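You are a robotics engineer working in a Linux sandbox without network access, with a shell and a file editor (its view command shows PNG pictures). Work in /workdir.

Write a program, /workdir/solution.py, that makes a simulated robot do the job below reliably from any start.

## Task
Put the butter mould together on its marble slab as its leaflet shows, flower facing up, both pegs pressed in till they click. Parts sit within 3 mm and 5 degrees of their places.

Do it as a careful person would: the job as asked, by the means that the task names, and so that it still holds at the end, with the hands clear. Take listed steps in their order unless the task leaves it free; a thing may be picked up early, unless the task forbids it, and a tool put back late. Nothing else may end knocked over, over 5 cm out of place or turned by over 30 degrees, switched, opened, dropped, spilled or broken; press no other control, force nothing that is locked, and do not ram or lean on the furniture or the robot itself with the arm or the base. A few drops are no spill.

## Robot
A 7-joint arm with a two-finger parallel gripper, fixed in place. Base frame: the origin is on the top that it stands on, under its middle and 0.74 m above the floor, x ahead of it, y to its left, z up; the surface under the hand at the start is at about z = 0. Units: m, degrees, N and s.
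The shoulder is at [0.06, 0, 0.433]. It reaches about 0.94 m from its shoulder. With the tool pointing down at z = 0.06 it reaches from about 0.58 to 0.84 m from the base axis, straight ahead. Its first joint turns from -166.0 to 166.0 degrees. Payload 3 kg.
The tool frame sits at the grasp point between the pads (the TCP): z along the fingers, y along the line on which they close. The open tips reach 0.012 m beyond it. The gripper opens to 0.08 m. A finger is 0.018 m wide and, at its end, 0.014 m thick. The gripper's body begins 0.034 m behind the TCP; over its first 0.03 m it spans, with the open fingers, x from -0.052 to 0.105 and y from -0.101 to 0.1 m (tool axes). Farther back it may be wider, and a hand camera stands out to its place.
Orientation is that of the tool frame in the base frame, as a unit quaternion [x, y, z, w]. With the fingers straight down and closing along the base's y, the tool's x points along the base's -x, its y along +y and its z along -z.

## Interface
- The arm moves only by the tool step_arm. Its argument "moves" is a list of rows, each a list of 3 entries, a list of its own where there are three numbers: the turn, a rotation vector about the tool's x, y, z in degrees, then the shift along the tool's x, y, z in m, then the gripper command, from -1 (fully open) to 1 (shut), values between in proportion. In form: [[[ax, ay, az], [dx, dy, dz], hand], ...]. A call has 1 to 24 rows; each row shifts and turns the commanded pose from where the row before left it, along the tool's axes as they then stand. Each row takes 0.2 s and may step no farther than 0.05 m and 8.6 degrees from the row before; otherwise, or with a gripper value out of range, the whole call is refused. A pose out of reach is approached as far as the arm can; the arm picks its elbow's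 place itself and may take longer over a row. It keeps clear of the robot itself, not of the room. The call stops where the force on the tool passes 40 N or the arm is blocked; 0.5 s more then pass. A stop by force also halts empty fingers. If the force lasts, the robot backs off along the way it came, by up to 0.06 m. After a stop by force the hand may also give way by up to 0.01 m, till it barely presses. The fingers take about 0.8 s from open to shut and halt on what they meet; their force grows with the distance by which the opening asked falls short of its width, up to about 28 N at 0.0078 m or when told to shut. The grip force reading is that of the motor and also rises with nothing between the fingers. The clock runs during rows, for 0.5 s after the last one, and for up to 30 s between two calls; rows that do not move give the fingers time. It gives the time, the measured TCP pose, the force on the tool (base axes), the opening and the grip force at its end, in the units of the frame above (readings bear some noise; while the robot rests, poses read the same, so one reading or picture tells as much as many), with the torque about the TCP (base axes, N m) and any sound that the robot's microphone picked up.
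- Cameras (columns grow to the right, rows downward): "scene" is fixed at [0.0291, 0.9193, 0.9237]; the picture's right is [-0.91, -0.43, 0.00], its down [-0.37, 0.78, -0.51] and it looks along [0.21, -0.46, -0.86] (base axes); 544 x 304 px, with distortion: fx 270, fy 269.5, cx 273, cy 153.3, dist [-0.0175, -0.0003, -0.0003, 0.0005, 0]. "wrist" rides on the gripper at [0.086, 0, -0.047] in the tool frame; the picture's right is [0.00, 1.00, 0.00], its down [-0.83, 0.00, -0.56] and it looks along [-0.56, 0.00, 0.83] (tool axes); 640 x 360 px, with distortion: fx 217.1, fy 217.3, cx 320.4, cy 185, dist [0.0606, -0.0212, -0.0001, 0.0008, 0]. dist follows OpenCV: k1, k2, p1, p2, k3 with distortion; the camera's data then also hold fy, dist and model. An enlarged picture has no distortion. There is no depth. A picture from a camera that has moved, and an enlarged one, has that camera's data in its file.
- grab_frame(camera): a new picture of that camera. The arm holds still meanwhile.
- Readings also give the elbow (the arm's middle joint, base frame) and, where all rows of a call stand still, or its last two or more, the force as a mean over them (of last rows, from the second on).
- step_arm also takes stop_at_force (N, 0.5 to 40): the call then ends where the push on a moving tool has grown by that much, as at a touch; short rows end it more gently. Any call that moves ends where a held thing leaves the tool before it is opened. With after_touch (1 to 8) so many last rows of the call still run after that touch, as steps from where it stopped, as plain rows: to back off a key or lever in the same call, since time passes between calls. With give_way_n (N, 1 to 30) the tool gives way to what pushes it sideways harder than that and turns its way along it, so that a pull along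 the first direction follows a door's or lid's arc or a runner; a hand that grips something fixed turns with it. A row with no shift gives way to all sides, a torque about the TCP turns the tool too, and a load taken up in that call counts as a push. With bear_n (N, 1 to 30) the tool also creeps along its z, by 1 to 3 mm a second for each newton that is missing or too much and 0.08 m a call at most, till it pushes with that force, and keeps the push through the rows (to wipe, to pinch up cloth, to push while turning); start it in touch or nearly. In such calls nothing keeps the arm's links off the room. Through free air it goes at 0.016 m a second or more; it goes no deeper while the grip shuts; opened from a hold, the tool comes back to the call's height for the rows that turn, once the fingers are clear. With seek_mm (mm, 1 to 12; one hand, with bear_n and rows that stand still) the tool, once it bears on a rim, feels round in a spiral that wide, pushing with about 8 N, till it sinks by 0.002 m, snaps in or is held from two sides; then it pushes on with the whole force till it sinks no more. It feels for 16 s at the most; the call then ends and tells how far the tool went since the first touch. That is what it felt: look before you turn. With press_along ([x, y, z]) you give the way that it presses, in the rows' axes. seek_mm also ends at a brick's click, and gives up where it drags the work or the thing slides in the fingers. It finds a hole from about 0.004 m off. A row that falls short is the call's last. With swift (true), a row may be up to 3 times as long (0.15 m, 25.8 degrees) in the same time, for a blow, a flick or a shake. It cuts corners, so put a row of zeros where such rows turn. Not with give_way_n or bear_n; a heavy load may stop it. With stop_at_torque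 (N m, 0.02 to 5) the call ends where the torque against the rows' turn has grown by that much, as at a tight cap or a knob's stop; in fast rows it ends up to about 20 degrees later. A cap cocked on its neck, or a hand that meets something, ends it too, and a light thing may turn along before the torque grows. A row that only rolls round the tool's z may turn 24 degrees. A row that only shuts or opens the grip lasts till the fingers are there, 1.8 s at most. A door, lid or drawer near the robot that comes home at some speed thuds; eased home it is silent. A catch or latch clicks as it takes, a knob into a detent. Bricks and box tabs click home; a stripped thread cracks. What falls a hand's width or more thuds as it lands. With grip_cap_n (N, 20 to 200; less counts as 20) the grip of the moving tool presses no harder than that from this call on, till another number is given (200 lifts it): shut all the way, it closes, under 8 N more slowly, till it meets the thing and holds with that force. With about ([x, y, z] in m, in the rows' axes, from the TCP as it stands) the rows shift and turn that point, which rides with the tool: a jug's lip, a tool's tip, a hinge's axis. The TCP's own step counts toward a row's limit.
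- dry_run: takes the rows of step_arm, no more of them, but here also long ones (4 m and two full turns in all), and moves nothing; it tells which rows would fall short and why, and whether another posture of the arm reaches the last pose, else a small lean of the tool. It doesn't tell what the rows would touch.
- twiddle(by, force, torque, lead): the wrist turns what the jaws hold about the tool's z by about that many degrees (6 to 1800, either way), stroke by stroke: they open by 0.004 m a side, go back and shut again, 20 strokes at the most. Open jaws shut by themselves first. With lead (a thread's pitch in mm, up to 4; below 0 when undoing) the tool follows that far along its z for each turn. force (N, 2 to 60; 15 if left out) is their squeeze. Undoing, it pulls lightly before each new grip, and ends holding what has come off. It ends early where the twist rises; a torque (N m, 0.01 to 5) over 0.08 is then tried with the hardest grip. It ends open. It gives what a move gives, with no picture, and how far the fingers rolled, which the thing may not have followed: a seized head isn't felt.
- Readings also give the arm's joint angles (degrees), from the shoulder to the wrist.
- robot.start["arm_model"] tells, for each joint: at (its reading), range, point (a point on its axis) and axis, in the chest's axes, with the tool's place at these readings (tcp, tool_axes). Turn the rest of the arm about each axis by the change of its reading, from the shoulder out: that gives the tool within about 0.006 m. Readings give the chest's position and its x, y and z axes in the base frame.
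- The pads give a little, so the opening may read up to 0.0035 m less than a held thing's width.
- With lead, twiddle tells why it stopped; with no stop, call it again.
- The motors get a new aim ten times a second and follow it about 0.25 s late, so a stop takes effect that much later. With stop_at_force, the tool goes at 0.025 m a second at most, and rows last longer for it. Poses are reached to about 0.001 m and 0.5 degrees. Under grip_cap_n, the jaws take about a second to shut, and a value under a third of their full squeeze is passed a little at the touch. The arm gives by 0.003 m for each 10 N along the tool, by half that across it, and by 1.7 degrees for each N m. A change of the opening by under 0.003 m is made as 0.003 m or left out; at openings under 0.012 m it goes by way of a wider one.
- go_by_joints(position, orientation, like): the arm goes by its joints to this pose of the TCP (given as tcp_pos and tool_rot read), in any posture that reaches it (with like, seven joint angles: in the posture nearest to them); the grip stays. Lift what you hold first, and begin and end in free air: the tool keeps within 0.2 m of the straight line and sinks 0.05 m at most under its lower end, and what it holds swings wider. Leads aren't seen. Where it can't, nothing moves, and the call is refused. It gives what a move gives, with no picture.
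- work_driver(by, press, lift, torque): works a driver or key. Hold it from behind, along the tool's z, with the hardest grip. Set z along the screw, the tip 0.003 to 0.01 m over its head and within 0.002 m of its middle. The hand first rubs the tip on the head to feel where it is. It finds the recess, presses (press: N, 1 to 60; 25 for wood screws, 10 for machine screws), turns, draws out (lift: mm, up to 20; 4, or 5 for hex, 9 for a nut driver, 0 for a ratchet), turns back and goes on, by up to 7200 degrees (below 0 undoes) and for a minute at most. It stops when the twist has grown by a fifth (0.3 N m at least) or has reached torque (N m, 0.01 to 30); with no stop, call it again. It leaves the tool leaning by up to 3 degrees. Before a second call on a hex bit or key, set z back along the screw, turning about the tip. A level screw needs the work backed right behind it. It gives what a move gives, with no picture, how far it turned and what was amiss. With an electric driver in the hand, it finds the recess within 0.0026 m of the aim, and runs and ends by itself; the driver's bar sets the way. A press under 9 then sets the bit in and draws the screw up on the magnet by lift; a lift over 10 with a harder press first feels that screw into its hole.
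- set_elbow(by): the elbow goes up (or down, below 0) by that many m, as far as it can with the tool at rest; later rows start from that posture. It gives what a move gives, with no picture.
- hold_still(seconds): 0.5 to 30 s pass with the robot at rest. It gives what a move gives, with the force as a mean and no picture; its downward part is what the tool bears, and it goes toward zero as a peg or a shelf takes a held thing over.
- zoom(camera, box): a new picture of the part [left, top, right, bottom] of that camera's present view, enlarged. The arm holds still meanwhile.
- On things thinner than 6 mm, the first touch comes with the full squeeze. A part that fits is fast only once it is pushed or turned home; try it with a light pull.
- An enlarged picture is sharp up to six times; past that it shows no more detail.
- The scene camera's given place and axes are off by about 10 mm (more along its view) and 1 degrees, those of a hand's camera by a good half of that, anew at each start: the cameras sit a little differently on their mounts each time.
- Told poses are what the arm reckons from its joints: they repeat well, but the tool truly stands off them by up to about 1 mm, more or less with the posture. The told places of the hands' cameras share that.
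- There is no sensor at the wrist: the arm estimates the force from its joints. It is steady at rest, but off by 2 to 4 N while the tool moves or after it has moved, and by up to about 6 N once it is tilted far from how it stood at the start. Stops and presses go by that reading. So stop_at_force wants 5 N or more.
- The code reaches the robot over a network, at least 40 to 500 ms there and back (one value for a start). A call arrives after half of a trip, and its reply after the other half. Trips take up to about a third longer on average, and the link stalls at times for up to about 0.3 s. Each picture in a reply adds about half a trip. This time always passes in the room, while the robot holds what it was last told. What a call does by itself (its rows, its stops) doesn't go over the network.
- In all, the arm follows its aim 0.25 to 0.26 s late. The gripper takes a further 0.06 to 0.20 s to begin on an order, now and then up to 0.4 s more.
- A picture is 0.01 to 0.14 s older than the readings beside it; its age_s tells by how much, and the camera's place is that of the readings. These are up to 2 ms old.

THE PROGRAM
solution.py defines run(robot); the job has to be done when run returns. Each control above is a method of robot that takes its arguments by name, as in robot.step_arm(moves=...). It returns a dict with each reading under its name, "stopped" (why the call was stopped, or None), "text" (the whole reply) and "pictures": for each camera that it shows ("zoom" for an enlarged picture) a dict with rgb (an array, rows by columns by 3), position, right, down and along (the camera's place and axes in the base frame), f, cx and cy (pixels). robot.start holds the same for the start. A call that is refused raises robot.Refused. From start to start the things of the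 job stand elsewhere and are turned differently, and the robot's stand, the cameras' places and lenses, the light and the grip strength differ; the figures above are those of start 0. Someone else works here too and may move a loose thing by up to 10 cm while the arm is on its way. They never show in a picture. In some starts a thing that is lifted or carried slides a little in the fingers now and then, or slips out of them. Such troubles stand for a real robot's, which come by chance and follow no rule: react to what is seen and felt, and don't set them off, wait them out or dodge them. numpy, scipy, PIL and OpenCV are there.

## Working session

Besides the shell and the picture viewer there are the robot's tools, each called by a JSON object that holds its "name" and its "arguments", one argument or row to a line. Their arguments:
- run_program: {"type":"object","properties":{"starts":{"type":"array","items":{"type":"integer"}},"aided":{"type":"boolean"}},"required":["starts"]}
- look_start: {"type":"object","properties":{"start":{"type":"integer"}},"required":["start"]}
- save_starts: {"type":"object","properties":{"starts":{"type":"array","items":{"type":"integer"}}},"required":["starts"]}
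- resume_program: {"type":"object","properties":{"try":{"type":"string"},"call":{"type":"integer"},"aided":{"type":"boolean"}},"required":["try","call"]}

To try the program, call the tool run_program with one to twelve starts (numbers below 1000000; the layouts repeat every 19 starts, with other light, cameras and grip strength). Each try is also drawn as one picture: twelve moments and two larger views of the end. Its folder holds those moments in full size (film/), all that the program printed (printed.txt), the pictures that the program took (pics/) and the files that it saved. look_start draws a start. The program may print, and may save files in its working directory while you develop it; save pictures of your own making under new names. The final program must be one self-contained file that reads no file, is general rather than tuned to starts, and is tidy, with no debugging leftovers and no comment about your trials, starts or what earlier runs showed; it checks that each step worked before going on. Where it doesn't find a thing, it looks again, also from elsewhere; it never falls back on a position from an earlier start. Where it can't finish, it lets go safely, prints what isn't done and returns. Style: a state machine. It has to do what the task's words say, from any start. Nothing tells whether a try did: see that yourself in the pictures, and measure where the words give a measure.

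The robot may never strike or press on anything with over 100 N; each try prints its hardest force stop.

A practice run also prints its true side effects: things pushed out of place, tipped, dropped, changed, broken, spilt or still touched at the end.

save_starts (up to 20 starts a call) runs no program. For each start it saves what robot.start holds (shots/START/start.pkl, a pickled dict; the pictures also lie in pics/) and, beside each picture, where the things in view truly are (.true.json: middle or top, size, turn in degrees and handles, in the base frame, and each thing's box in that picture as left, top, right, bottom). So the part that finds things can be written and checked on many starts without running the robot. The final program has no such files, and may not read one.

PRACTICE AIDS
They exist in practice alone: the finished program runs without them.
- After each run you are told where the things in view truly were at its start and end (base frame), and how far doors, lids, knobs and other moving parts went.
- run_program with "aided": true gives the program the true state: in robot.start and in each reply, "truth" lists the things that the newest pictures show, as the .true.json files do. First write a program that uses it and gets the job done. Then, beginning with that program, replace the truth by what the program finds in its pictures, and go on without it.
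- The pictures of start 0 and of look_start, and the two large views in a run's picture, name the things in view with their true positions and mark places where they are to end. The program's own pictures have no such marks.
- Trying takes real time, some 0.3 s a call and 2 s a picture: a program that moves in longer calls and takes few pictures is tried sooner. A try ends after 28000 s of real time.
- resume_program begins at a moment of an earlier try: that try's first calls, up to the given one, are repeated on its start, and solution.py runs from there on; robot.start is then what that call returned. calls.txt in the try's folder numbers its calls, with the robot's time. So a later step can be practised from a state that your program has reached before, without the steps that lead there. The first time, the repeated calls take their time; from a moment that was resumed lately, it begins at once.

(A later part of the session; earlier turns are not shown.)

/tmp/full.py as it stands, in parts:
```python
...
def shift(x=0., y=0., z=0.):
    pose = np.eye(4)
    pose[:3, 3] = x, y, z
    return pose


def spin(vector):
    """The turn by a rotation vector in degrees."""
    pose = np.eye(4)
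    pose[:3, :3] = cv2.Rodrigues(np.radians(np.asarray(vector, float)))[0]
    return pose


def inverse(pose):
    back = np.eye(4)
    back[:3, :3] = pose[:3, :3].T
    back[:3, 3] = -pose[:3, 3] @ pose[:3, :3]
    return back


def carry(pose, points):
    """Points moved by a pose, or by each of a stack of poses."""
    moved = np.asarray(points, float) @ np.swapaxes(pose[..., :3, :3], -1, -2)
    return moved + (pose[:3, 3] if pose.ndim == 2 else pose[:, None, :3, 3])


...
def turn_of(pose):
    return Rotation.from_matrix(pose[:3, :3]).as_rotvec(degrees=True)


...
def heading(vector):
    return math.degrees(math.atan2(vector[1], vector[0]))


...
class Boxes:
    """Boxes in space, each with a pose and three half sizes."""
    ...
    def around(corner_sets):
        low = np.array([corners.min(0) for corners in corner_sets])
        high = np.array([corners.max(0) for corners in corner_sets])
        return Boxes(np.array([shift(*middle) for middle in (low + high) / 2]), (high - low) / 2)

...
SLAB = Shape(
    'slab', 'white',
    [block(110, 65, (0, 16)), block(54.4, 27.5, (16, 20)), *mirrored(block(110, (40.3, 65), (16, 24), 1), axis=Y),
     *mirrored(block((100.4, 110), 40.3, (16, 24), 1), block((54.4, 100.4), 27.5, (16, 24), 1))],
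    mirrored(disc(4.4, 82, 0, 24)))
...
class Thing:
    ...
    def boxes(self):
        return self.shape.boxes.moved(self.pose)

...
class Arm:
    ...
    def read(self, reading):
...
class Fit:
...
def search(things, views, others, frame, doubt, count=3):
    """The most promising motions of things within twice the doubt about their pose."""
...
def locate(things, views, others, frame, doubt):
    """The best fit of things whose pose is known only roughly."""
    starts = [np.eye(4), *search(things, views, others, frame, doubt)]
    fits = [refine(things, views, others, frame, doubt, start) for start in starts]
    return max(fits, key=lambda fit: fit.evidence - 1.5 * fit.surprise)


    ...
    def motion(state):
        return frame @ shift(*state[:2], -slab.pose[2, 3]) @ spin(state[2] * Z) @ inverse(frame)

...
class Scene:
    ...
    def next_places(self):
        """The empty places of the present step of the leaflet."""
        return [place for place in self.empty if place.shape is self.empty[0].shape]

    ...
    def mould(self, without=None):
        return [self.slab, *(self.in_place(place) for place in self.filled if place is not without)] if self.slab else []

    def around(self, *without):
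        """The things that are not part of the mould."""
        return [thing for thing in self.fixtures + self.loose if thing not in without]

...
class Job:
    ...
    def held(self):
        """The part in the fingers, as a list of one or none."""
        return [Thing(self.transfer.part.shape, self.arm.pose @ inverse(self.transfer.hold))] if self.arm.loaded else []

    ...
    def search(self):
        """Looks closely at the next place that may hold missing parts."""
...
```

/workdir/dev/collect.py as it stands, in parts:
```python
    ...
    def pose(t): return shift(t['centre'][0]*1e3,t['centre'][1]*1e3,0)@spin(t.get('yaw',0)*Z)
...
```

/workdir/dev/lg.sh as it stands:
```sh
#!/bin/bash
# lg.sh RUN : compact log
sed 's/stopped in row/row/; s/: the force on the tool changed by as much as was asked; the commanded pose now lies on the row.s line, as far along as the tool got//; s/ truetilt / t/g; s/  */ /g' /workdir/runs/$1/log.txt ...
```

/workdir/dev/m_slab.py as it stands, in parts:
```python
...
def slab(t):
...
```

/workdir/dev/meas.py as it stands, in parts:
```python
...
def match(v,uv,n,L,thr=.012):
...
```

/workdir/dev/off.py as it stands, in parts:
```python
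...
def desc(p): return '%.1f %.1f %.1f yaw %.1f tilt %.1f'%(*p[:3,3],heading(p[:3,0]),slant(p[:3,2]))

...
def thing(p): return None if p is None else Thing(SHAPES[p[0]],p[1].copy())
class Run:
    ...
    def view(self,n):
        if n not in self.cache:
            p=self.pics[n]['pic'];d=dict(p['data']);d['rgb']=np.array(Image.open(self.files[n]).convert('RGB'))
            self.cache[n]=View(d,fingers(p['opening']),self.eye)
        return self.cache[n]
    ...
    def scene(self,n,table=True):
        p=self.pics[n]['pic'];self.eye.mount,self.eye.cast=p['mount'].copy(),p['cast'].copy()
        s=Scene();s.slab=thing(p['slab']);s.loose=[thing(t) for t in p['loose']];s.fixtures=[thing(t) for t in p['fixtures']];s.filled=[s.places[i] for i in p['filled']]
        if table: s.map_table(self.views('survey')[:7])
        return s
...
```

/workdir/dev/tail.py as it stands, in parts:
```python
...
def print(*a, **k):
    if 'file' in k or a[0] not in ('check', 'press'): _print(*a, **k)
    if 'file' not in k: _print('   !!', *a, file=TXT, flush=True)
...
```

```bash
cd /workdir; ls runs/026_start41 | head -30; dev/lg.sh 026_start41 200 | sed -n 1,200p | cut -c1-220 | head -150
```

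```text
calls.txt
film
film.png
log.pkl
log.txt
pics
printed.txt
solution.py
states.pkl
SURVEY #0 t=0 real=0
 slab 315.6 -71.3 2.4 yaw 51.5 tilt 0.1 [err [-9.4 6.7 2.4] -0 t0]
CALIBRATE #16 t=26 real=88
 slab 324.8 -79.0 -0.0 yaw 51.7 tilt 0.1 [err [-0.1 -1. -0. ] -0 t0]
 leaflet 488.2 -270.9 2.9 yaw -138.7 tilt 0.2 [err [-1.4 -2.2 1.9] -1 t0]
 tray 540.1 99.5 0.2 yaw 45.2 tilt 0.1 [err [ 0.1 -1.5 -4.8] -1 t0]
 tray 164.7 -272.3 -0.4 yaw 44.7 tilt 0.1 [err [ -1.3 -0.3 -13.4] -0 t0]
 mount [-1.9 5.6 3.5] [-0.35, -0.71, -0.28] cast [-0.029999999329447746, 0.0, 0.03999999910593033] unknown 63 leads [ 180 -240 34] [560 100 34] [830 70 34]
SEARCH #31 t=85 real=329
 flower print 167.1 -200.5 7.9 yaw 44.8 tilt 0.3 [err [-0.9 -0.5 -0.1] -0 t0]
 yoke 112.6 -283.2 7.7 yaw 134.9 tilt 0.4 [err [-0.3 -0.2 -0.3] -0 t0]
 yoke 77.6 -318.1 7.6 yaw 134.9 tilt 0.8 [err [-0.5 -0.2 -0.4] -0 t0]
 peg 140.7 -381.4 8.1 yaw -0.1 tilt 0.1 [err [-0.4 0.5 0.6] 0 t0]
 peg 175.9 -346.6 8.3 yaw -0.3 tilt 0.1 [err [-1. -0.5 0.8] 0 t0]
 plunger 234.0 -267.6 7.6 yaw 44.9 tilt 0.2 [err [-1.1 -0.6 -0.4] -0 t0]
SEARCH #38 t=99 real=462
 flower print 167.1 -200.5 7.9 yaw 44.8 tilt 0.3 [err [-0.9 -0.5 -0.1] -0 t0]
 long board 582.2 58.6 7.9 yaw -134.5 tilt 0.2 [err [-0.7 -0.4 -0.1] -0 t0]
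 long board 539.4 100.5 8.0 yaw 45.5 tilt 0.2 [err [-0.5 -0.4 -0. ] -0 t0]
 short board 458.2 103.8 8.6 yaw 45.6 tilt 0.7 [err [-0.6 -0.5 0.6] -0 t0]
 short board 535.1 182.5 9.2 yaw 45.2 tilt 1.4 [err [-0.7 -1.3 1.2] -1 t0]
 yoke 112.6 -283.2 7.7 yaw 134.9 tilt 0.4 [err [-0.3 -0.2 -0.3] -0 t0]
 yoke 77.6 -318.1 7.6 yaw 134.9 tilt 0.8 [err [-0.5 -0.2 -0.4] -0 t0]
 peg 140.7 -381.4 8.1 yaw -0.1 tilt 0.1 [err [-0.4 0.5 0.6] 0 t0]
 peg 175.9 -346.6 8.3 yaw -0.3 tilt 0.1 [err [-1. -0.5 0.8] 0 t0]
 plunger 234.0 -267.6 7.6 yaw 44.9 tilt 0.2 [err [-1.1 -0.6 -0.4] -0 t0]
CHOOSE #45 t=135 real=627
 plan flower print cost 5.0 hold [-30. 0. 19.5] tilt 10 w 54 drop 0 seat q [-37. 39. -17. 153. 115. 23. -32.] [ 2. 35. -13. 151. 123. 19. -4.]
APPROACH #45 t=135 real=629
 flower print 165.8 -201.7 7.9 yaw 44.9 tilt 0.4 [err [-2.2 -1.8 -0.1] -0 t0]
GRIP #51 t=173 real=704
 width 53.2 q [-37. 39. -17. 153. 114. 23. -32.]
BRING #54 t=180 real=722
ALIGN #58 t=187 real=745
 #60 sup 0.89 0.92 d1.57 off [-0.3 0.2 31.5] [ 0. -0.1 -0.1] hold [-29.8 0.1 19.1] 9.9 slab 324.7 -78.9 -0.0 yaw 51.6 tilt 0.1 [err [-1.5 -2.2 -0.5] -0 t0] [err [-0.3 -0.9 -0. ] -0 t0]
 #64 sup 0.89 0.81 d0.15 off [ 1.7 -50.2 32.6] [ 0.1 -0.1 -0.1] hold [-29.8 0.1 19.1] 10.0 slab 323.1 -80.4 -0.6 yaw 51.7 tilt 0.2 [err [-1.4 -2.4 -0.2] -0 t0] [err [-1.9 -2.4 -0.6] -0 t0]
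 #68 sup 0.90 0.94 d0.22 off [-1.2 0.8 11.5] [ 0.1 0. -0.2] hold [-29.8 0.1 19.1] 10.0 slab 323.7 -80.2 -0.0 yaw 51.7 tilt 0.2 [err [-1.7 -1.8 -0.5] -0 t0] [err [-1.3 -2.3 -0. ] -0 t0]
 #71 sup 0.88 0.94 d0.21 off [-0.2 -0. 11.3] [ 0.2 -0. -0.1] hold [-29.8 0.1 19.1] 10.0 slab 323.6 -80.1 -0.2 yaw 51.6 tilt 0.2 [err [-1.5 -2.3 0. ] -0 t0] [err [-1.5 -2.1 -0.2] -0 t0]
INSERT #71 t=205 real=826
 #72 step_arm stopped=row 5 heard=None f=[-1.3, 0.7, 0.4] tcp=[ 306.3 -103.2 38.9] w=53.2 q=[ 1. 35. -13. 151. 123. 19. -5.]
 ends [ 0.1 -1. 0.3] q [ 1. 35. -13. 151. 123. 19. -5.]
RELEASE #72 t=211 real=839
VERIFY #74 t=214 real=848
 !! check flower print [ 0.4 -0.4 0.1] 0.3 0.9 223 203
CHOOSE #75 t=214 real=852
 plan long board cost 1.2 hold [ 0. 0. 66.] tilt 0 w 12 drop 0.0 seat q [ 6. 38. 0. 127. -1. 15. -38.] [-20. 26. 1. 165. 1. -11. -72.]
APPROACH #75 t=214 real=854
 long board 583.0 58.5 7.9 yaw -134.5 tilt 0.3 [err [-0. -0.2 -0.1] -1 t0]
GRIP #79 t=223 real=877
 width 12.1 q [ 5. 38. 1. 127. -2. 15. -37.]
BRING #82 t=230 real=890
ALIGN #86 t=236 real=916
 #88 sup 0.91 0.78 d0.21 off [ 1.3 -0.7 45. ] [-0.2 0.4 -0.2] hold [-0.2 -0. 65.9] 0.0 slab 325.3 -78.1 0.0 yaw 51.6 tilt 0.1 [err [-0.5 -0. -0. ] -1 t1] [err [ 0.3 -0.1 0. ] -0 t0]
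 #92 sup 0.89 0.75 d0.16 off [ 1. -51.2 44.9] [ 0.1 0.6 -0.3] hold [-0.2 -0. 65.7] 0.1 slab 325.6 -78.6 -0.0 yaw 51.7 tilt 0.2 [err [ 0.4 0.1 -0. ] -1 t0] [err [ 0.6 -0.6 -0. ] -0 t0]
 #96 sup 0.91 0.73 d0.10 off [ 0.7 -0.2 24.6] [ 0.1 0.1 -0.2] hold [-0.2 -0. 65.8] 0.0 slab 325.7 -78.2 -0.2 yaw 51.6 tilt 0.2 [err [-0. 0.4 0.3] -1 t0] [err [ 0.8 -0.2 -0.2] -0 t0]
 #99 sup 0.90 0.77 d0.09 off [ 0.4 -0.3 11.7] [ 0.1 0.1 -0.2] hold [-0.2 -0. 65.8] 0.0 slab 325.7 -78.1 -0.2 yaw 51.6 tilt 0.2 [err [-0.1 -0.2 -0.6] -1 t0] [err [ 0.7 -0.1 -0.2] -0 t0]
INSERT #99 t=256 real=1021
 #100 step_arm stopped=row 5 heard=None f=[0.9, 1.2, 1.1] tcp=[352.8 -99. 86. ] w=12.1 q=[-12. 26. -16. 162. -43. -10. -36.]
 #101 step_arm stopped=row 3 heard=None f=[-0.5, 0.8, 1.4] tcp=[353.2 -98. 81.4] w=12.1 q=[-11. 27. -17. 162. -42. -11. -36.]
 ends [-0. 0.1 0.2] q [-11. 27. -17. 162. -42. -11. -36.]
RELEASE #101 t=264 real=1049
VERIFY #103 t=268 real=1062
 !! check long board [ 0.1 -0.4 0. ] 0.1 0.75 91 91
 !! check flower print [-0.5 -0.1 0.3] 0.2 0.85 98 98
CHOOSE #104 t=268 real=1066
 plan long board cost 1.9 hold [ 0. 0. 66.] tilt 20 w 12 drop 0.0 seat q [ 16. 38. -2. 122. -15. 38. -18.] [ -8. 22. -7. 162. -75. 16. 8.]
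APPROACH #104 t=268 real=1067
 long board 540.0 100.8 7.4 yaw 45.5 tilt 0.1 [err [ 0. -0.1 -0.6] -0 t0]
GRIP #108 t=276 real=1089
 width 11.9 q [ 16. 38. -2. 122. -15. 38. -18.]
BRING #111 t=283 real=1105
ALIGN #116 t=292 real=1141
 #118 sup 0.88 0.83 d0.10 off [ 1.2 0.5 45. ] [0.1 0.1 0.3] hold [-1. 0. 66.2] 19.8 slab 325.6 -78.7 -0.8 yaw 51.4 tilt 0.5 [err [-0.4 -0.4 -0.9] -0 t0] [err [-0.4 -0.6 -0.8] -1 t0]
 #121 sup 0.90 0.81 d0.08 off [-0.4 -0.1 25.1] [ 0.2 -0.1 0. ] hold [-1. 0.1 66.2] 19.8 slab 325.6 -78.8 -0.8 yaw 51.3 tilt 0.7 [err [ 0.2 -0.1 -0.9] 0 t0] [err [-0.4 -0.7 -0.8] -1 t0]
 #124 sup 0.88 0.78 d0.07 off [ 0.1 0.4 11.6] [ 0.2 -0.2 0.1] hold [-1. 0. 66.1] 19.8 slab 325.7 -78.9 -1.1 yaw 51.1 tilt 0.7 [err [ 0.3 -0.7 -0.7] 0 t0] [err [-0.3 -0.8 -1.1] -1 t0]
INSERT #124 t=304 real=1206
 #125 step_arm stopped=row 4 heard=None f=[0.4, 2.4, 0.0] tcp=[299.6 -56.5 87.4] w=12.1 q=[ -9. 21. -7. 162. -72. 17. 6.]
 #126 step_arm stopped=row 3 heard=None f=[0.8, 3.8, 2.6] tcp=[299.5 -56.3 85.3] w=12.1 q=[ -8. 21. -7. 162. -74. 16. 7.]
 ends [-0.5 -0.2 30.7] q [-10. 14. -5. 166. -66. 19. -0.]
ALIGN #127 t=312 real=1238
 #129 sup 0.91 0.81 d0.08 off [ 2.3 -0.2 29.8] [-0.3 -2.4 -0.3] hold [-0.9 0. 65.9] 22.1 slab 325.6 -78.6 -0.4 yaw 51.2 tilt 0.7 [err [-0.4 0.2 -0.9] -0 t2] [err [-0.4 -0.5 -0.4] -1 t0]
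 #132 sup 0.88 0.82 d0.09 off [-0.5 -0.7 25.9] [-0.1 -0.1 -0.3] hold [-0.9 0. 65.7] 22.2 slab 325.7 -79.0 -0.8 yaw 51.2 tilt 0.8 [err [-0.6 -0.4 -0.1] -0 t1] [err [-0.3 -0.8 -0.8] -1 t0]
 #133 step_arm stopped=row 3 heard=None f=[0.2, 1.9, -3.3] tcp=[299.9 -57.3 99.2] w=12.1 q=[ -8. 18. -5. 164. -66. 21. 2.]
 #135 sup 0.89 0.80 d0.09 off [ 0.6 -0.7 18.9] [-0.2 -0.9 -0.2] hold [-0.9 0. 65.8] 23.0 slab 326.0 -78.8 -1.2 yaw 51.2 tilt 0.8 [err [-0.1 0. -0.6] 0 t1] [err [-0.1 -0.7 -1.2] -1 t0]
 #138 sup 0.87 0.80 d0.08 off [-0.8 -0. 11.7] [-0.2 0.1 -0.2] hold [-0.9 0. 65.7] 23.0 slab 326.3 -79.1 -1.1 yaw 51.2 tilt 0.8 [err [ 0.2 -0.4 -0.8] 0 t1] [err [ 0.3 -0.9 -1.1] -1 t0]
INSERT #138 t=329 real=1340
 #139 step_arm stopped=row 4 heard=None f=[2.1, 1.7, -0.8] tcp=[299.6 -56.6 88.7] w=12.1 q=[ -7. 20. -6. 162. -69. 21. 6.]
 #140 step_arm stopped=row 3 heard=None f=[2.3, 1.4, -1.4] tcp=[299.2 -56.6 88. ] w=12.1 q=[ -7. 21. -6. 162. -69. 21. 6.]
 ends [-0.7 -0.3 29.5] q [ -9. 15. -4. 165. -63. 22. -1.]
ALIGN #141 t=337 real=1373
 #143 sup 0.89 0.82 d0.09 off [ 1.8 -0.4 30. ] [ 0. -2.4 -0.2] hold [-0.8 0. 65.7] 25.1 slab 326.0 -78.8 -0.8 yaw 51.3 tilt 0.8 [err [-0.2 0.5 -0.3] 0 t2] [err [-0. -0.6 -0.8] -1 t0]
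 #146 sup 0.89 0.82 d0.09 off [ 1.3 -0.1 25.3] [ 0. -0.4 0.3] hold [-0.9 -0. 65.7] 25.1 slab 326.1 -79.2 -0.8 yaw 51.2 tilt 0.9 [err [0.2 0.1 0.1] -1 t1] [err [ 0.1 -1. -0.8] -1 t0]
 #149 sup 0.86 0.81 d0.08 off [ 1. 0.5 12.3] [-0. -0.3 -0.1] hold [-0.9 0. 65.6] 25.1 slab 326.3 -79.3 -1.4 yaw 51.1 tilt 0.9 [err [-0.1 -0.1 -0.6] 0 t1] [err [ 0.3 -1.1 -1.4] -1 t0]
INSERT #149 t=348 real=1443
 #150 step_arm stopped=row 3 heard=None f=[0.8, -0.7, 6.1] tcp=[300. -56.2 88.4] w=12.1 q=[ -7. 21. -5. 162. -66. 23. 5.]
 #151 step_arm stopped=row 3 heard=None f=[0.4, -0.1, 4.5] tcp=[299.6 -56.6 87.6] w=12.1 q=[ -7. 21. -5. 162. -67. 22. 5.]
 ends [ 0.1 0.3 30.7] q [ -8. 15. -2. 164. -60. 26. -2.]
ALIGN #152 t=356 real=1471
 #154 sup 0.89 0.83 d0.09 off [ 2.1 0.4 29.7] [ 0.3 -1. -0. ] hold [-0.8 0. 65.8] 26.4 slab 326.0 -79.0 -1.1 yaw 51.2 tilt 1.0 [err [-0.8 -0.1 -0.8] 0 t1] [err [ 0. -0.8 -1.1] -1 t0]
 #157 sup 0.89 0.83 d0.09 off [-0.9 -0.2 25.2] [ 0.2 -0.2 0.4] hold [-0.8 0. 65.8] 26.4 slab 325.9 -79.3 -1.0 yaw 51.2 tilt 1.0 [err [-0.1 0.4 -0.2] -0 t1] [err [-0.1 -1.1 -1. ] -1 t0]
 #160 sup 0.86 0.83 d0.09 off [-1.8 0.9 12.4] [ 0.1 0.3 -0.1] hold [-0.8 0. 65.7] 26.4 slab 326.2 -79.5 -1.4 yaw 51.1 tilt 1.0 [err [ 0. 0.2 -0.4] 0 t1] [err [ 0.2 -1.3 -1.4] -1 t0]
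 #163 sup 0.88 0.83 d0.09 off [-1.6 -0.2 11.9] [ 0. 0.3 -0.1] hold [-0.8 0. 65.7] 26.4 slab 326.2 -79.4 -1.4 yaw 51.1 tilt 0.9 [err [ 0. -0.3 -0.9] 0 t1] [err [ 0.2 -1.2 -1.4] -1 t0]
INSERT #163 t=372 real=1558
 #164 step_arm stopped=row 4 heard=None f=[0.3, 0.5, -3.6] tcp=[299.3 -57.5 88.4] w=12.1 q=[ -6. 21. -4. 161. -65. 25. 4.]
 #165 step_arm stopped=row 3 heard=None f=[2.1, 0.8, -3.4] tcp=[299.1 -57.2 87. ] w=12.1 q=[ -6. 21. -4. 161. -65. 25. 4.]
 ends [-1.6 -0. 29.9] q [ -7. 15. -3. 164. -60. 27. -1.]
ALIGN #166 t=380 real=1580
 #168 sup 0.91 0.82 d0.10 off [ 1.5 0.1 29.4] [ 0. -2.9 0.4] hold [-0.7 0. 65.9] 29.3 slab 326.2 -79.5 -1.2 yaw 51.1 tilt 1.0 [err [-0.8 -0. -0.3] -1 t2] [err [ 0.1 -1.3 -1.2] -1 t0]
 #171 sup 0.87 0.83 d0.10 off [-0.4 1.3 25.6] [-0.1 0.1 0.4] hold [-0.7 0. 65.6] 29.4 slab 326.2 -79.6 -1.1 yaw 51.0 tilt 1.1 [err [-0.7 -0.2 -0. ] -1 t1] [err [ 0.1 -1.4 -1.1] -1 t0]
 #174 sup 0.89 0.84 d0.11 off [-0.3 0.3 25.2] [-0. 0.1 -0.1] hold [-0.7 0. 65.6] 29.4 slab 326.1 -79.8 -1.2 yaw 51.0 tilt 1.1 [err [ 0.1 -0.9 -0.5] -0 t1] [err [ 0.1 -1.5 -1.2] -1 t0]
 #177 sup 0.89 0.82 d0.10 off [-0.7 1.2 12. ] [-0.1 0.1 -0. ] hold [-0.7 0. 65.7] 29.3 slab 326.4 -79.4 -1.4 yaw 51.0 tilt 1.0 [err [-0.6 -0.6 -0.9] -0 t1] [err [ 0.3 -1.2 -1.4] -1 t0]
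INSERT #177 t=395 real=1652
 #178 step_arm stopped=row 4 heard=None f=[3.6, 1.6, -4.1] tcp=[299.2 -55.9 88.3] w=12.1 q=[ -5. 21. -3. 161. -62. 28. 4.]
 #179 step_arm stopped=row 3 heard=None f=[1.5, -1.3, -2.6] tcp=[298.8 -56.1 87.5] w=12.1 q=[ -5. 21. -3. 161. -63. 28. 4.]
 ends [-0.7 1.1 30.7] q [ -6. 16. -1. 163. -56. 31. -2.]
ALIGN #180 t=404 real=1677
 #182 sup 0.87 0.86 d0.10 off [ 0. 1.2 30.1] [ 0.4 -0.3 0. ] hold [-0.7 0. 65.6] 29.8 slab 326.2 -79.5 -1.2 yaw 51.1 tilt 1.1 [err [-0.4 -0.2 -0.6] 0 t1] [err [ 0.1 -1.3 -1.2] -1 t0]
 #185 sup 0.88 0.84 d0.11 off [-0.5 -0.6 25.2] [0.3 0.2 0. ] hold [-0.7 0. 65.6] 29.8 slab 326.3 -79.5 -1.1 yaw 51.1 tilt 1.1 [err [ 0. -0.4 -0.5] 0 t1] [err [ 0.2 -1.3 -1.2] -1 t0]
 #188 sup 0.88 0.84 d0.10 off [-0.6 -0.6 11.8] [-0.4 0.2 0. ] hold [-0.6 0. 65.6] 29.8 slab 326.5 -79.7 -1.0 yaw 51.1 tilt 0.9 [err [ 0.1 0.1 -0.6] 0 t1] [err [ 0.5 -1.5 -1. ] -1 t0]
INSERT #188 t=414 real=1736
 #189 step_arm stopped=row 4 heard=None f=[1.2, 2.0, 1.3] tcp=[300.4 -57.3 89. ] w=12.1 q=[ -5. 21. -3. 161. -62. 28. 3.]
 #190 step_arm stopped=row 2 heard=None f=[0.7, 2.1, -0.8] tcp=[301. -56.8 89.2] w=12.1 q=[ -5. 21. -3. 160. -61. 28. 3.]
 !! insert: the long board does not go into its place
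INSPECT #191 t=423 real=1763
 !! check long board [-0.2 0.5 -0. ] 0.8 0.74 208 198
 !! check flower print [-0.2 -1. -0. ] 0.2 0.84 55 52
CHOOSE #199 t=438 real=1826
 plan long board cost 4.4 hold [-0.6 0. 65.6] tilt 0 w 12 drop 0.0 seat q [ 15. -11. -37. 165. -16. 25. -164.] [ 5. 23. -11. 160. -60. 25. 2.]
BRING #199 t=438 real=1826
ALIGN #202 t=449 real=1863
 #204 sup 0.86 0.81 d0.11 off [-1.4 1.1 45.3] [-0.2 -0. 0.8] hold [-0.6 0. 65.4] 29.7 slab 325.9 -79.2 -0.3 yaw 51.4 tilt 0.7 [err [-0.4 -0.1 -0.3] 0 t1] [err [-0.1 -1. -0.3] -1 t0]
 #207 sup 0.88 0.80 d0.12 off [-0.4 -0.5 25.3] [-0.1 0. -0. ] hold [-0.6 0. 65.4] 29.7 slab 326.0 -79.1 -0.6 yaw 51.3 tilt 0.7 [err [-0.3 -0.5 -0.5] 0 t1] [err [ 0. -0.9 -0.6] -1 t0]
 #210 sup 0.88 0.81 d0.10 off [-0.4 0.1 12.2] [-0.2 -0.1 0.1] hold [-0.6 0. 65.3] 29.7 slab 326.1 -79.6 -1.0 yaw 51.2 tilt 0.8 [err [-0.6 -0.6 0. ] 0 t1] [err [ 0.1 -1.4 -1. ] -1 t0]
INSERT #210 t=460 real=1932
 #211 step_arm stopped=row 3: the force on the tool passed its limit at 40 N (the readings are from after the stop); the commanded pose is now the measured one heard=None f=[1.9, 1.1, -2.4] tcp=[300. 
 #212 step_arm stopped=row 2 heard=None f=[2.2, 2.1, -2.0] tcp=[300.5 -56.9 89.7] w=12.1 q=[ -3. 21. -5. 161. -60. 28. 2.]
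 ends [-0.1 -0.1 29.1] q [ -3. 16. -3. 163. -56. 30. -2.]
ALIGN #213 t=469 real=1966
 #215 sup 0.88 0.83 d0.11 off [ 0.1 0.2 29.1] [-0.1 -0.2 0.1] hold [-0.6 0. 65.3] 29.8 slab 326.2 -79.6 -1.3 yaw 51.2 tilt 0.9 [err [-0.2 0.1 -0.5] 0 t1] [err [ 0.2 -1.4 -1.3] -1 t0]
 #218 sup 0.88 0.80 d0.12 off [ 0.1 -0.3 24.8] [-0.1 -0.2 0.1] hold [-0.6 0. 65.4] 29.7 slab 325.9 -79.5 -1.1 yaw 51.2 tilt 0.9 [err [-0.1 -0.3 -0.6] 0 t1] [err [-0.1 -1.4 -1.1] -1 t0]
 #221 sup 0.86 0.82 d0.10 off [-0.2 0.2 12.4] [-0.1 -0.2 0.1] hold [-0.6 0. 65.3] 29.8 slab 326.2 -79.8 -1.5 yaw 51.1 tilt 0.9 [err [-0.5 -0.6 -0.3] 0 t1] [err [ 0.2 -1.6 -1.5] -1 t0]
INSERT #221 t=479 real=2028
 #222 step_arm stopped=row 3 heard=None f=[1.5, 3.2, -0.3] tcp=[300.4 -56.7 89. ] w=12.1 q=[ -3. 21. -5. 161. -60. 28. 2.]
 #223 step_arm stopped=row 3 heard=None f=[2.0, 2.4, -2.3] tcp=[300.2 -56.7 88.8] w=12.1 q=[ -3. 21. -5. 161. -60. 28. 2.]
 ends [-2.1 -0.2 30.2] q [ -3. 16. -3. 163. -55. 31. -2.]
ALIGN #224 t=487 real=2060
 #226 sup 0.86 0.83 d0.12 off [-1.1 0.2 29.2] [-0.2 0.7 -0.5] hold [-0.6 0. 65.3] 29.8 slab 326.1 -79.3 -1.0 yaw 51.2 tilt 0.9 [err [ 0.2 -0.1 -0.1] -0 t1] [err [ 0.1 -1.2 -1. ] -1 t0]
 #229 sup 0.88 0.81 d0.12 off [ 0.5 -0.5 25.1] [-0.1 0.2 -0. ] hold [-0.6 0. 65.4] 29.7 slab 326.0 -79.6 -1.2 yaw 51.2 tilt 0.9 [err [-0.5 0.1 -0.3] 0 t1] [err [ 0. -1.4 -1.2] -1 t0]
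 #232 sup 0.88 0.82 d0.10 off [-0.6 -0. 11.9] [-0.3 0.8 -0. ] hold [-0.6 0. 65.4] 29.7 slab 326.4 -79.4 -1.3 yaw 51.2 tilt 0.8 [err [-0. -0.2 -0.6] 0 t2] [err [ 0.4 -1.3 -1.3] -1 t0]
 #235 sup 0.88 0.83 d0.09 off [ 0.8 0.1 11.7] [-0.2 0.3 -0.5] hold [-0.6 0. 65.4] 29.7 slab 326.3 -79.8 -1.2 yaw 51.1 tilt 0.9 [err [-0.5 -0.6 -0.9] -0 t1] [err [ 0.4 -1.6 -1.2] -1 t0]
```

```bash
cd /workdir/dev; cat > y1.py <<'E'
from off import *
R=Run('026_start41')
for a,b in ((117,118),(120,121),(123,124),(137,138),(162,163),(187,188)):
    s=R.scene(b,False); p=R.pics[b]['pic']; held=thing(p['held'][0])
    V=[R.view(a),R.view(b)]
    for v in V: v.hand=v.hand+Boxes(held.boxes.poses,held.boxes.halves+3)
    s0=R.scene(74,False).slab; s.slab=Thing(SLAB,s0.pose.copy())
    M=s.mould()
    for name,things,others in (('all',M,[]),('slab+print',M[:2],M[2:]),('slab',M[:1],M[1:]),('board',M[2:],M[:2])):
        for d in ([2,2,1.5,.2,.2,1],[3,3,3,2,2,2]):
            f=locate(things,V,others+s.around(),shift(*s.slab.centre),np.array(d))
            q=f.motion@s.slab.pose
            print(b,'%-11s'%name,desc(q),turn_of(inverse(s0.pose)@q),'sup %.2f ev %.0f'%(f.support,f.evidence),f.doubt)
    print()
E
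python y1.py
```

```text
Traceback (most recent call last):
  File "/workdir/dev/y1.py", line 7, in <module>
    s0=R.scene(74,False).slab; s.slab=Thing(SLAB,s0.pose.copy())
       ~~~~~~~^^^^^^^^^^
  File "/workdir/dev/off.py", line 70, in scene
    p=self.pics[n]['pic'];self.eye.mount,self.eye.cast=p['mount'].copy(),p['cast'].copy()
      ~~~~~~~~~^^^
KeyError: 74
```

```bash
cd /workdir/dev; sed -i 's/R.scene(74,False)/R.scene(75,False)/' y1.py; python y1.py
```

```text
118 all         325.7 -78.6 -0.7 yaw 51.5 tilt 0.4 [-0.35  0.45 -0.16] sup 0.83 ev 506 [0.11 0.1  0.15 0.09 0.09 0.06]
118 all         326.0 -79.0 -0.8 yaw 51.4 tilt 0.8 [-0.74  0.62 -0.26] sup 0.84 ev 525 [0.11 0.1  0.15 0.09 0.09 0.06]
118 slab+print  325.3 -78.9 0.2 yaw 51.7 tilt 0.1 [-0.04  0.04  0.06] sup 0.77 ev 188 [0.12 0.12 0.32 0.18 0.18 0.13]
118 slab+print  325.9 -79.3 -0.3 yaw 51.7 tilt 1.3 [-1.36  0.41  0.06] sup 0.79 ev 194 [0.23 0.19 0.4  0.52 0.6  0.16]
118 slab        325.7 -79.4 -0.1 yaw 51.6 tilt 0.2 [-0.01  0.   -0.02] sup 0.84 ev 83 [0.26 0.59 1.33 0.2  0.2  0.19]
118 slab        325.9 -79.7 -0.5 yaw 51.9 tilt 0.9 [-0.83 -0.29  0.22] sup 0.85 ev 84 [0.4  0.84 2.29 0.81 1.55 0.37]
118 board       325.5 -78.1 -0.5 yaw 51.6 tilt 0.1 [-0.15  0.24 -0.07] sup 0.90 ev 337 [0.18 0.16 0.17 0.12 0.13 0.07]
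118 board       325.8 -78.5 -0.6 yaw 51.5 tilt 0.4 [-0.46  0.36 -0.13] sup 0.91 ev 340 [0.22 0.19 0.18 0.15 0.17 0.08]

121 all         325.5 -78.5 -0.8 yaw 51.4 tilt 0.4 [-0.2   0.54 -0.23] sup 0.79 ev 559 [0.08 0.08 0.11 0.07 0.08 0.06]
121 all         325.6 -78.9 -0.9 yaw 51.2 tilt 0.8 [-0.44  0.81 -0.43] sup 0.81 ev 595 [0.08 0.08 0.12 0.08 0.09 0.06]
121 slab+print  325.2 -78.7 0.3 yaw 51.7 tilt 0.2 [-0.05 -0.01  0.03] sup 0.72 ev 221 [0.08 0.08 0.22 0.15 0.17 0.09]
121 slab+print  325.3 -78.8 0.5 yaw 51.7 tilt 0.4 [-0.39 -0.09  0.04] sup 0.71 ev 211 [0.09 0.08 0.26 0.25 0.32 0.09]
121 slab        325.4 -78.6 1.0 yaw 51.6 tilt 0.1 [-0.03  0.03 -0.  ] sup 0.77 ev 141 [0.16 0.13 0.41 0.19 0.19 0.12]
121 slab        325.4 -78.6 1.2 yaw 51.9 tilt 1.3 [-1.33 -0.01  0.25] sup 0.76 ev 137 [0.16 0.14 0.63 0.58 0.56 0.13]
121 board       325.4 -77.8 -0.1 yaw 51.7 tilt 0.1 [-0.15  0.16  0.02] sup 0.93 ev 397 [0.19 0.22 0.23 0.13 0.13 0.09]
121 board       326.0 -78.4 -0.6 yaw 51.5 tilt 0.5 [-0.57  0.33 -0.12] sup 0.93 ev 401 [0.24 0.26 0.24 0.17 0.16 0.1 ]

124 all         325.5 -78.5 -0.9 yaw 51.4 tilt 0.4 [-0.17  0.57 -0.28] sup 0.77 ev 525 [0.07 0.08 0.1  0.07 0.08 0.06]
124 all         325.6 -78.8 -1.1 yaw 51.1 tilt 0.7 [-0.27  0.81 -0.5 ] sup 0.78 ev 552 [0.08 0.08 0.1  0.07 0.08 0.06]
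124 slab+print  325.2 -78.8 0.2 yaw 51.6 tilt 0.1 [-0.06  0.06  0.  ] sup 0.70 ev 228 [0.07 0.07 0.19 0.14 0.16 0.08]
124 slab+print  325.3 -78.8 0.2 yaw 51.6 tilt 0.2 [-0.29  0.13  0.  ] sup 0.70 ev 230 [0.07 0.07 0.23 0.2  0.27 0.08]
124 slab        325.3 -78.7 0.5 yaw 51.7 tilt 0.2 [-0.01  0.01  0.04] sup 0.69 ev 110 [0.17 0.11 0.41 0.2  0.19 0.12]
124 slab        325.2 -78.5 1.0 yaw 52.0 tilt 1.4 [-1.43  0.07  0.36] sup 0.74 ev 137 [0.24 0.16 0.95 0.85 0.46 0.18]
124 board       325.3 -77.8 -0.2 yaw 51.6 tilt 0.1 [-0.12  0.2   0.01] sup 0.93 ev 357 [0.21 0.24 0.23 0.14 0.11 0.1 ]
124 board       325.9 -78.6 -0.9 yaw 51.4 tilt 0.5 [-0.48  0.44 -0.23] sup 0.94 ev 369 [0.29 0.33 0.28 0.2  0.15 0.12]

138 all         326.0 -78.5 -0.8 yaw 51.4 tilt 0.4 [-0.4   0.43 -0.19] sup 0.75 ev 469 [0.07 0.09 0.1  0.07 0.07 0.06]
138 all         326.3 -79.1 -1.1 yaw 51.2 tilt 0.8 [-0.61  0.72 -0.43] sup 0.80 ev 550 [0.08 0.09 0.1  0.07 0.08 0.06]
138 slab+print  325.7 -78.7 0.7 yaw 51.6 tilt 0.1 [ 0.05  0.11 -0.03] sup 0.71 ev 216 [0.08 0.08 0.21 0.15 0.17 0.09]
138 slab+print  325.3 -78.7 -0.2 yaw 51.6 tilt 1.2 [ 0.96  0.81 -0.04] sup 0.76 ev 242 [0.09 0.08 0.28 0.22 0.31 0.1 ]
138 slab        325.2 -78.6 0.2 yaw 51.9 tilt 0.2 [0.   0.01 0.23] sup 0.72 ev 111 [0.2  0.14 0.45 0.2  0.19 0.14]
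138 slab        325.4 -78.4 1.3 yaw 52.1 tilt 1.5 [-1.52 -0.04  0.44] sup 0.76 ev 134 [0.24 0.17 0.97 0.87 0.5  0.19]
138 board       325.6 -77.9 -0.3 yaw 51.6 tilt 0.1 [-0.13  0.22  0.01] sup 0.92 ev 351 [0.22 0.25 0.24 0.14 0.12 0.1 ]
138 board       326.3 -78.7 -0.9 yaw 51.4 tilt 0.6 [-0.6   0.45 -0.21] sup 0.93 ev 359 [0.27 0.31 0.27 0.19 0.15 0.12]

163 all         325.9 -78.9 -1.2 yaw 51.3 tilt 0.5 [-0.41  0.58 -0.32] sup 0.79 ev 548 [0.07 0.09 0.1  0.07 0.07 0.06]
163 all         326.2 -79.4 -1.4 yaw 51.1 tilt 0.9 [-0.67  0.82 -0.52] sup 0.83 ev 609 [0.08 0.09 0.11 0.08 0.08 0.07]
163 slab+print  325.5 -78.8 0.8 yaw 51.6 tilt 0.1 [ 0.01  0.11 -0.03] sup 0.75 ev 238 [0.08 0.09 0.23 0.15 0.17 0.1 ]
163 slab+print  325.4 -78.8 0.3 yaw 51.5 tilt 0.5 [ 0.37  0.47 -0.11] sup 0.76 ev 243 [0.09 0.09 0.31 0.24 0.35 0.11]
163 slab        325.2 -78.7 0.5 yaw 51.8 tilt 0.2 [-0.01  0.01  0.12] sup 0.72 ev 106 [0.23 0.15 0.5  0.2  0.19 0.16]
163 slab        325.3 -78.4 1.2 yaw 52.1 tilt 1.5 [-1.56  0.    0.43] sup 0.79 ev 142 [0.25 0.19 1.05 0.9  0.5  0.21]
163 board       325.3 -77.6 -0.1 yaw 51.7 tilt 0.1 [-0.11  0.1   0.08] sup 0.95 ev 400 [0.23 0.3  0.29 0.16 0.11 0.11]
163 board       326.1 -78.8 -1.0 yaw 51.4 tilt 0.6 [-0.62  0.47 -0.26] sup 0.95 ev 406 [0.28 0.38 0.34 0.21 0.14 0.14]

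188 all         326.1 -78.9 -0.6 yaw 51.5 tilt 0.3 [-0.21  0.44 -0.15] sup 0.78 ev 498 [0.08 0.1  0.12 0.08 0.08 0.07]
188 all         326.3 -79.6 -1.0 yaw 51.1 tilt 0.8 [-0.41  0.86 -0.49] sup 0.85 ev 607 [0.08 0.1  0.12 0.09 0.09 0.07]
188 slab+print  325.7 -79.0 1.0 yaw 51.5 tilt 0.2 [ 0.06  0.05 -0.09] sup 0.75 ev 199 [0.1  0.1  0.27 0.16 0.18 0.12]
188 slab+print  325.2 -79.0 -0.3 yaw 51.3 tilt 1.6 [ 1.42  0.87 -0.35] sup 0.80 ev 220 [0.1  0.1  0.35 0.25 0.37 0.11]
188 slab        325.2 -78.9 0.5 yaw 51.8 tilt 0.1 [-0.01  0.02  0.13] sup 0.81 ev 135 [0.24 0.18 0.49 0.2  0.19 0.17]
188 slab        325.2 -78.5 1.3 yaw 52.0 tilt 1.0 [-1.   -0.03  0.41] sup 0.81 ev 137 [0.28 0.2  1.14 0.92 0.56 0.23]
188 board       325.8 -78.2 0.0 yaw 51.8 tilt 0.1 [-0.09  0.08  0.14] sup 0.95 ev 398 [0.22 0.31 0.3  0.16 0.12 0.11]
188 board       326.5 -79.1 -0.7 yaw 51.5 tilt 0.5 [-0.53  0.36 -0.11] sup 0.95 ev 405 [0.28 0.4  0.36 0.22 0.14 0.14]
```

```bash
cd /workdir/dev; cat > y2.py <<'E'
import re,glob,sys,collections
import numpy as np
S=collections.defaultdict(list)
for d in sorted(sum((glob.glob('/workdir/runs/%s_*'%b) for b in sys.argv[1:]),[])):
    L=open(d+'/log.txt').read().split('\n');part=None;cnt=collections.Counter();ins=0;tilt=None;out=[];stops=0;st=None
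    for l in L:
        m=re.match(r'\s+plan (\D+) cost',l)
        if m: part=m.group(1)
        m=re.search(r'slab ([-\d.]+) ([-\d.]+) ([-\d.]+) yaw ([-\d.]+) tilt ([\d.]+)',l)
        if m and ' sup ' in l: tilt=float(m.group(5))
        m=re.match(r'([A-Z_]+) #',l)
        if m: st=m.group(1)
        if l.startswith('INSERT'): ins+=1;stops=0
        if st=='INSERT' and 'stopped' in l: stops+=1
        if l.startswith('RELEASE'):
            cnt[part]+=1;S[part,min(2,cnt[part])].append((ins,tilt,stops));out.append('%s%d/%d'%(part.split()[0][:3],ins,stops));ins=0
    print(d.split('/')[-1],' '.join(out))
for k,v in S.items():
    v=np.array(v);print(k,len(v),'retried',(v[:,0]>1).sum(),'tilt mean %.2f max %.2f'%(v[:,1].mean(),v[:,1].max()),'stops',np.bincount(v[:,2].astype(int)))
E
python y2.py 025 026
```

```text
025_start1 flo1/0 lon1/1 lon7/1 sho1/1 sho1/1 yok1/0 yok1/0 peg1/0 peg1/0
025_start12 flo1/1 lon1/1 lon1/2 sho1/1 sho1/0 yok1/0 yok1/0 peg1/0 peg1/0 plu1/1
025_start13 flo1/0 lon1/1 lon1/0 sho1/1 sho1/1 yok1/0 yok1/0 peg1/0 peg1/0 plu1/0
025_start15 flo1/1 lon1/1 lon1/1 sho1/1 sho1/0 yok1/0 yok1/0
025_start17 flo2/0 lon1/0 lon1/0 sho1/1 sho1/0 yok1/0 yok1/0 peg1/0 peg1/0 plu1/0
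025_start18 flo1/0 lon3/0 lon3/1 sho1/1 sho1/0 yok1/0 yok1/0 peg1/0 peg6/0 plu1/1
025_start20 flo1/0 lon1/1 lon1/1 flo4/1 lon1/1 lon2/2 sho1/0 sho1/0 yok1/0
025_start22 flo1/2 lon1/1 lon1/0 sho1/1 sho1/1 yok1/0 yok1/0 peg1/0 peg1/0 plu1/1
025_start26 flo1/0 lon1/0 lon1/0 sho1/1 sho1/1 yok1/0 yok1/0 peg1/0
025_start37 flo1/1 lon1/0 lon7/2 sho1/1 sho3/1 yok1/0 yok1/0 peg1/0 peg1/0
025_start5 flo1/0 lon1/1 lon1/1 sho1/1 sho1/1 yok1/0 yok1/0 peg1/0 peg1/0 plu1/0
025_start9 flo1/0 lon1/0 lon1/0 sho1/1 sho1/1 yok1/0 yok1/0 peg1/0 peg1/0 plu1/1
026_start15 flo1/1 lon1/0 lon1/1 sho1/1 sho1/0 yok1/0 yok1/0 peg1/0 peg2/0 plu1/0
026_start20 flo1/0 lon1/0 lon1/1 sho1/1 sho1/1 yok1/0 yok1/1 peg1/0 peg1/0 plu1/1
026_start26 flo1/1 lon1/0 lon1/1 sho1/1 sho1/1 yok1/0 yok1/0 peg2/0 peg1/0 plu1/1
026_start39 flo1/0 lon1/1 lon1/1 sho1/1 sho1/2 yok1/0 yok1/0 peg1/0
026_start41 flo1/1 lon1/2 lon11/2 sho1/1 sho1/1 yok1/0 yok1/0 peg1/0 peg1/0 plu1/1
026_start43 flo1/1 lon1/1 lon2/1 sho1/1 sho1/1 yok1/0 yok1/0 peg1/0 peg1/0 plu1/1
026_start45 flo1/1 lon1/0 lon1/1 sho1/1 sho1/0 yok1/0 yok1/0 peg1/0 peg1/0 plu1/0
026_start47 flo1/0 lon1/0 lon1/1 sho1/1 sho1/1 yok1/0 yok1/0 peg1/0 peg1/0 plu1/0
026_start50 flo1/1 lon1/1 lon1/1 sho1/1 sho1/1 yok1/0 yok1/0 peg1/0 peg1/0 plu2/1
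026_start51 flo1/1 lon1/0 lon2/1 sho1/1 sho1/0 yok1/0 yok1/0 peg1/0 peg1/0 plu1/0
026_start53 flo1/0 lon1/0 lon1/1 sho1/1 sho1/0 yok1/0 yok1/0 peg1/0 peg1/0 plu1/0
026_start56 flo1/1 lon1/1 lon4/1 sho1/2 sho1/1 yok1/0 yok1/0 peg1/0 peg1/1 plu1/1
('flower print', 1) 24 retried 1 tilt mean 0.17 max 0.50 stops [12 11  1]
('long board', 1) 24 retried 1 tilt mean 0.27 max 1.00 stops [12 11  1]
('long board', 2) 26 retried 8 tilt mean 0.28 max 0.90 stops [ 5 17  4]
('short board', 1) 24 retried 0 tilt mean 0.22 max 0.60 stops [ 1 22  1]
('short board', 2) 24 retried 1 tilt mean 0.31 max 0.60 stops [ 9 14  1]
('yoke', 1) 24 retried 0 tilt mean 0.29 max 0.50 stops [24]
('yoke', 2) 23 retried 0 tilt mean 0.27 max 0.40 stops [22  1]
('peg', 1) 22 retried 1 tilt mean 0.27 max 0.70 stops [22]
('peg', 2) 20 retried 2 tilt mean 0.23 max 0.50 stops [19  1]
('plunger', 1) 18 retried 1 tilt mean 0.25 max 0.50 stops [ 8 10]
('flower print', 2) 1 retried 1 tilt mean 0.20 max 0.20 stops [0 1]
```

```bash
cd /workdir/dev; cat > y3.py <<'E'
from off import *
import re
for d in sorted(sum((glob.glob('/workdir/runs/%s_*'%b) for b in sys.argv[1:]),[])):
    name=d.split('/')[-1]
    try: R=Run(name)
    except Exception as e: print(name,e);continue
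    L=open(d+'/log.txt').read()
    ins=[(int(m.group(1)),m.group(2)) for m in re.finditer(r'INSERT #(\d+)[^\n]*\n(?:\s[^\n]*\n)*([A-Z]+)',L)]
    k=0
    for n,nxt in ins:
        if n not in R.pics or n-1 not in R.pics: continue
        p=R.pics[n]['pic']
        if not p['held'] or p['held'][0][0]!='long board' or len(p['filled'])!=2: continue
        k+=1
        if k>3: break
        s=R.scene(n,False);held=thing(p['held'][0]);V=[R.view(n-1),R.view(n)]
        for v in V: v.hand=v.hand+Boxes(held.boxes.poses,held.boxes.halves+3)
        place=s.next_places[0]
        f=locate(s.mould(),V,s.around(),shift(*s.slab.centre),np.array([2,2,1.5,.2,.2,1]));A=f.motion@s.slab.pose
        s.slab=Thing(SLAB,shift(*s.slab.pose[:2,3])@spin(heading(s.slab.pose[:3,0])*Z));M=s.mould()
        g=locate(M[:2],V,M[2:]+s.around(),shift(*s.slab.centre),np.array([2,2,1.5,.2,.2,1]));B=g.motion@s.slab.pose
        e=carry(inverse(B@place.pose)@A@place.pose,[(-100,0,8),(100,0,8)])-[(-100,0,8),(100,0,8)]
        print(name,n,'%-8s'%nxt,'all-guides at ends',e[0].round(1),e[1].round(1),'sup %.2f %.2f'%(f.support,g.support),'doubt',g.doubt[[0,1,5]],flush=True)
E
python y3.py 025 026
```

```text
025_start1 138 ALIGN    all-guides at ends [0.7 0.6 0.7] [ 0.7 -1.2 -0.3] sup 0.75 0.67 doubt [0.09 0.06 0.08]
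025_start1 146 ALIGN    all-guides at ends [0.6 0.5 0.7] [ 0.6 -0.7 -0.4] sup 0.77 0.67 doubt [0.09 0.05 0.08]
025_start1 154 INSPECT  all-guides at ends [0.6 0.4 0.5] [ 0.6 -0.3 -0.6] sup 0.78 0.68 doubt [0.09 0.05 0.07]
025_start12 103 RELEASE  all-guides at ends [0.4 0.3 0.4] [ 0.4  0.  -0.8] sup 0.80 0.74 doubt [0.08 0.05 0.06]
025_start13 100 RELEASE  all-guides at ends [ 0.  -0.3  0. ] [ 0.  -0.6  1.1] sup 0.78 0.71 doubt [0.09 0.09 0.1 ]
025_start15 155 RELEASE  all-guides at ends [-0.8 -0.   0.4] [-0.8 -0.4  1.6] sup 0.81 0.70 doubt [0.11 0.1  0.08]
025_start17 123 RELEASE  all-guides at ends [-0.1  0.1 -0.9] [-0.1  0.2 -0.3] sup 0.83 0.77 doubt [0.11 0.04 0.09]
025_start18 149 ALIGN    all-guides at ends [-0.8 -0.8  1.2] [-0.8 -0.8  0.4] sup 0.79 0.78 doubt [0.11 0.29 0.15]
025_start18 157 ALIGN    all-guides at ends [-0.6 -0.3  1.1] [-0.6 -0.8  0.4] sup 0.80 0.80 doubt [0.1  0.29 0.14]
025_start18 165 RELEASE  all-guides at ends [-0.6 -1.   0.7] [-0.6 -0.4  0.1] sup 0.79 0.76 doubt [0.1  0.26 0.13]
025_start20 140 RELEASE  all-guides at ends [-0.2 -0.2 -0.3] [-0.2 -0.2 -0.1] sup 0.76 0.64 doubt [0.09 0.06 0.07]
025_start20 294 ALIGN    all-guides at ends [0.5 0.2 0.2] [ 0.5 -0.9  0.3] sup 0.76 0.64 doubt [0.09 0.06 0.07]
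025_start22 116 RELEASE  all-guides at ends [ 1.2  1.5 -0.1] [ 1.1 -3.1 -0.3] sup 0.80 0.65 doubt [0.21 0.14 0.2 ]
025_start26 116 RELEASE  all-guides at ends [0.1 0.1 0.2] [ 0.1 -0.6  0. ] sup 0.79 0.65 doubt [0.12 0.05 0.09]
025_start37 137 ALIGN    all-guides at ends [ 1.4  0.7 -0.6] [ 1.4 -2.3 -0.3] sup 0.76 0.60 doubt [0.16 0.41 0.17]
025_start37 145 ALIGN    all-guides at ends [0.6 1.1 0.3] [ 0.5 -2.4  0.4] sup 0.75 0.63 doubt [0.15 0.36 0.17]
025_start37 191 ALIGN    all-guides at ends [ 1.1  0.4 -0.1] [ 1.1 -1.6  0. ] sup 0.74 0.57 doubt [0.13 0.17 0.14]
025_start5 101 RELEASE  all-guides at ends [ 1.1  0.2 -1.6] [ 1.1 -0.1 -2. ] sup 0.74 0.67 doubt [0.08 0.06 0.07]
025_start9 111 RELEASE  all-guides at ends [0.3 0.2 0.4] [ 0.3 -2.3  0.3] sup 0.78 0.65 doubt [0.38 0.12 0.16]
026_start15 108 RELEASE  all-guides at ends [ 0.7 -0.1 -1.3] [ 0.7  0.2 -0.4] sup 0.82 0.74 doubt [0.11 0.21 0.1 ]
026_start20 144 RELEASE  all-guides at ends [0.4 0.4 0. ] [ 0.4 -0.  -1.5] sup 0.73 0.68 doubt [0.08 0.05 0.06]
026_start26 115 RELEASE  all-guides at ends [ 0.1  0.1 -0.1] [ 0.1 -0.1 -0.3] sup 0.79 0.68 doubt [0.08 0.04 0.06]
026_start39 181 RELEASE  all-guides at ends [-0.2 -0.1 -0.8] [-0.2  0.2 -0.2] sup 0.90 0.78 doubt [0.11 0.09 0.09]
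026_start41 124 ALIGN    all-guides at ends [ 0.8  0.6 -0.3] [ 0.7 -1.2 -2.5] sup 0.78 0.70 doubt [0.07 0.07 0.08]
026_start41 138 ALIGN    all-guides at ends [ 0.6  0.3 -1.3] [ 0.5 -1.1 -3. ] sup 0.80 0.72 doubt [0.08 0.08 0.09]
026_start41 149 ALIGN    all-guides at ends [ 0.5  0.3 -1.4] [ 0.5 -1.2 -3.2] sup 0.81 0.75 doubt [0.08 0.08 0.09]
026_start43 118 ALIGN    all-guides at ends [ 0.1  0.1 -0.3] [ 0.1 -0.1 -0.3] sup 0.82 0.72 doubt [0.07 0.05 0.07]
026_start43 129 RELEASE  all-guides at ends [ 0.1  0.1 -0.1] [ 0.1 -0.3 -0.4] sup 0.80 0.67 doubt [0.08 0.05 0.07]
026_start45 113 RELEASE  all-guides at ends [ 0.2 -0.  -0.3] [ 0.2 -0.1 -0.2] sup 0.82 0.70 doubt [0.13 0.15 0.12]
026_start47 111 RELEASE  all-guides at ends [-0.   0.2 -0.4] [-0.  -0.2  0.2] sup 0.76 0.63 doubt [0.07 0.08 0.08]
026_start50 109 RELEASE  all-guides at ends [ 0.3  0.2 -0.1] [ 0.3  0.1 -1.2] sup 0.74 0.67 doubt [0.08 0.04 0.06]
026_start51 137 ALIGN    all-guides at ends [-0.5 -0.4 -0.4] [-0.5  1.1  0.3] sup 0.79 0.69 doubt [0.07 0.07 0.08]
026_start51 148 RELEASE  all-guides at ends [-0.6 -0.4 -0.5] [-0.6  1.3  0.2] sup 0.79 0.68 doubt [0.07 0.07 0.08]
026_start53 134 RELEASE  all-guides at ends [ 0.2  0.3 -0. ] [ 0.2 -0.7  0.4] sup 0.75 0.67 doubt [0.07 0.08 0.07]
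026_start56 115 ALIGN    all-guides at ends [-0.3 -0.7 -0.1] [-0.3  0.1 -0.1] sup 0.77 0.70 doubt [0.1  0.07 0.08]
026_start56 129 ALIGN    all-guides at ends [-0.1 -0.  -0.4] [-0.1  0.  -0.1] sup 0.76 0.68 doubt [0.09 0.07 0.07]
026_start56 140 ALIGN    all-guides at ends [-0.2 -0.3 -0. ] [-0.2  0.  -0. ] sup 0.75 0.67 doubt [0.1  0.07 0.08]
```

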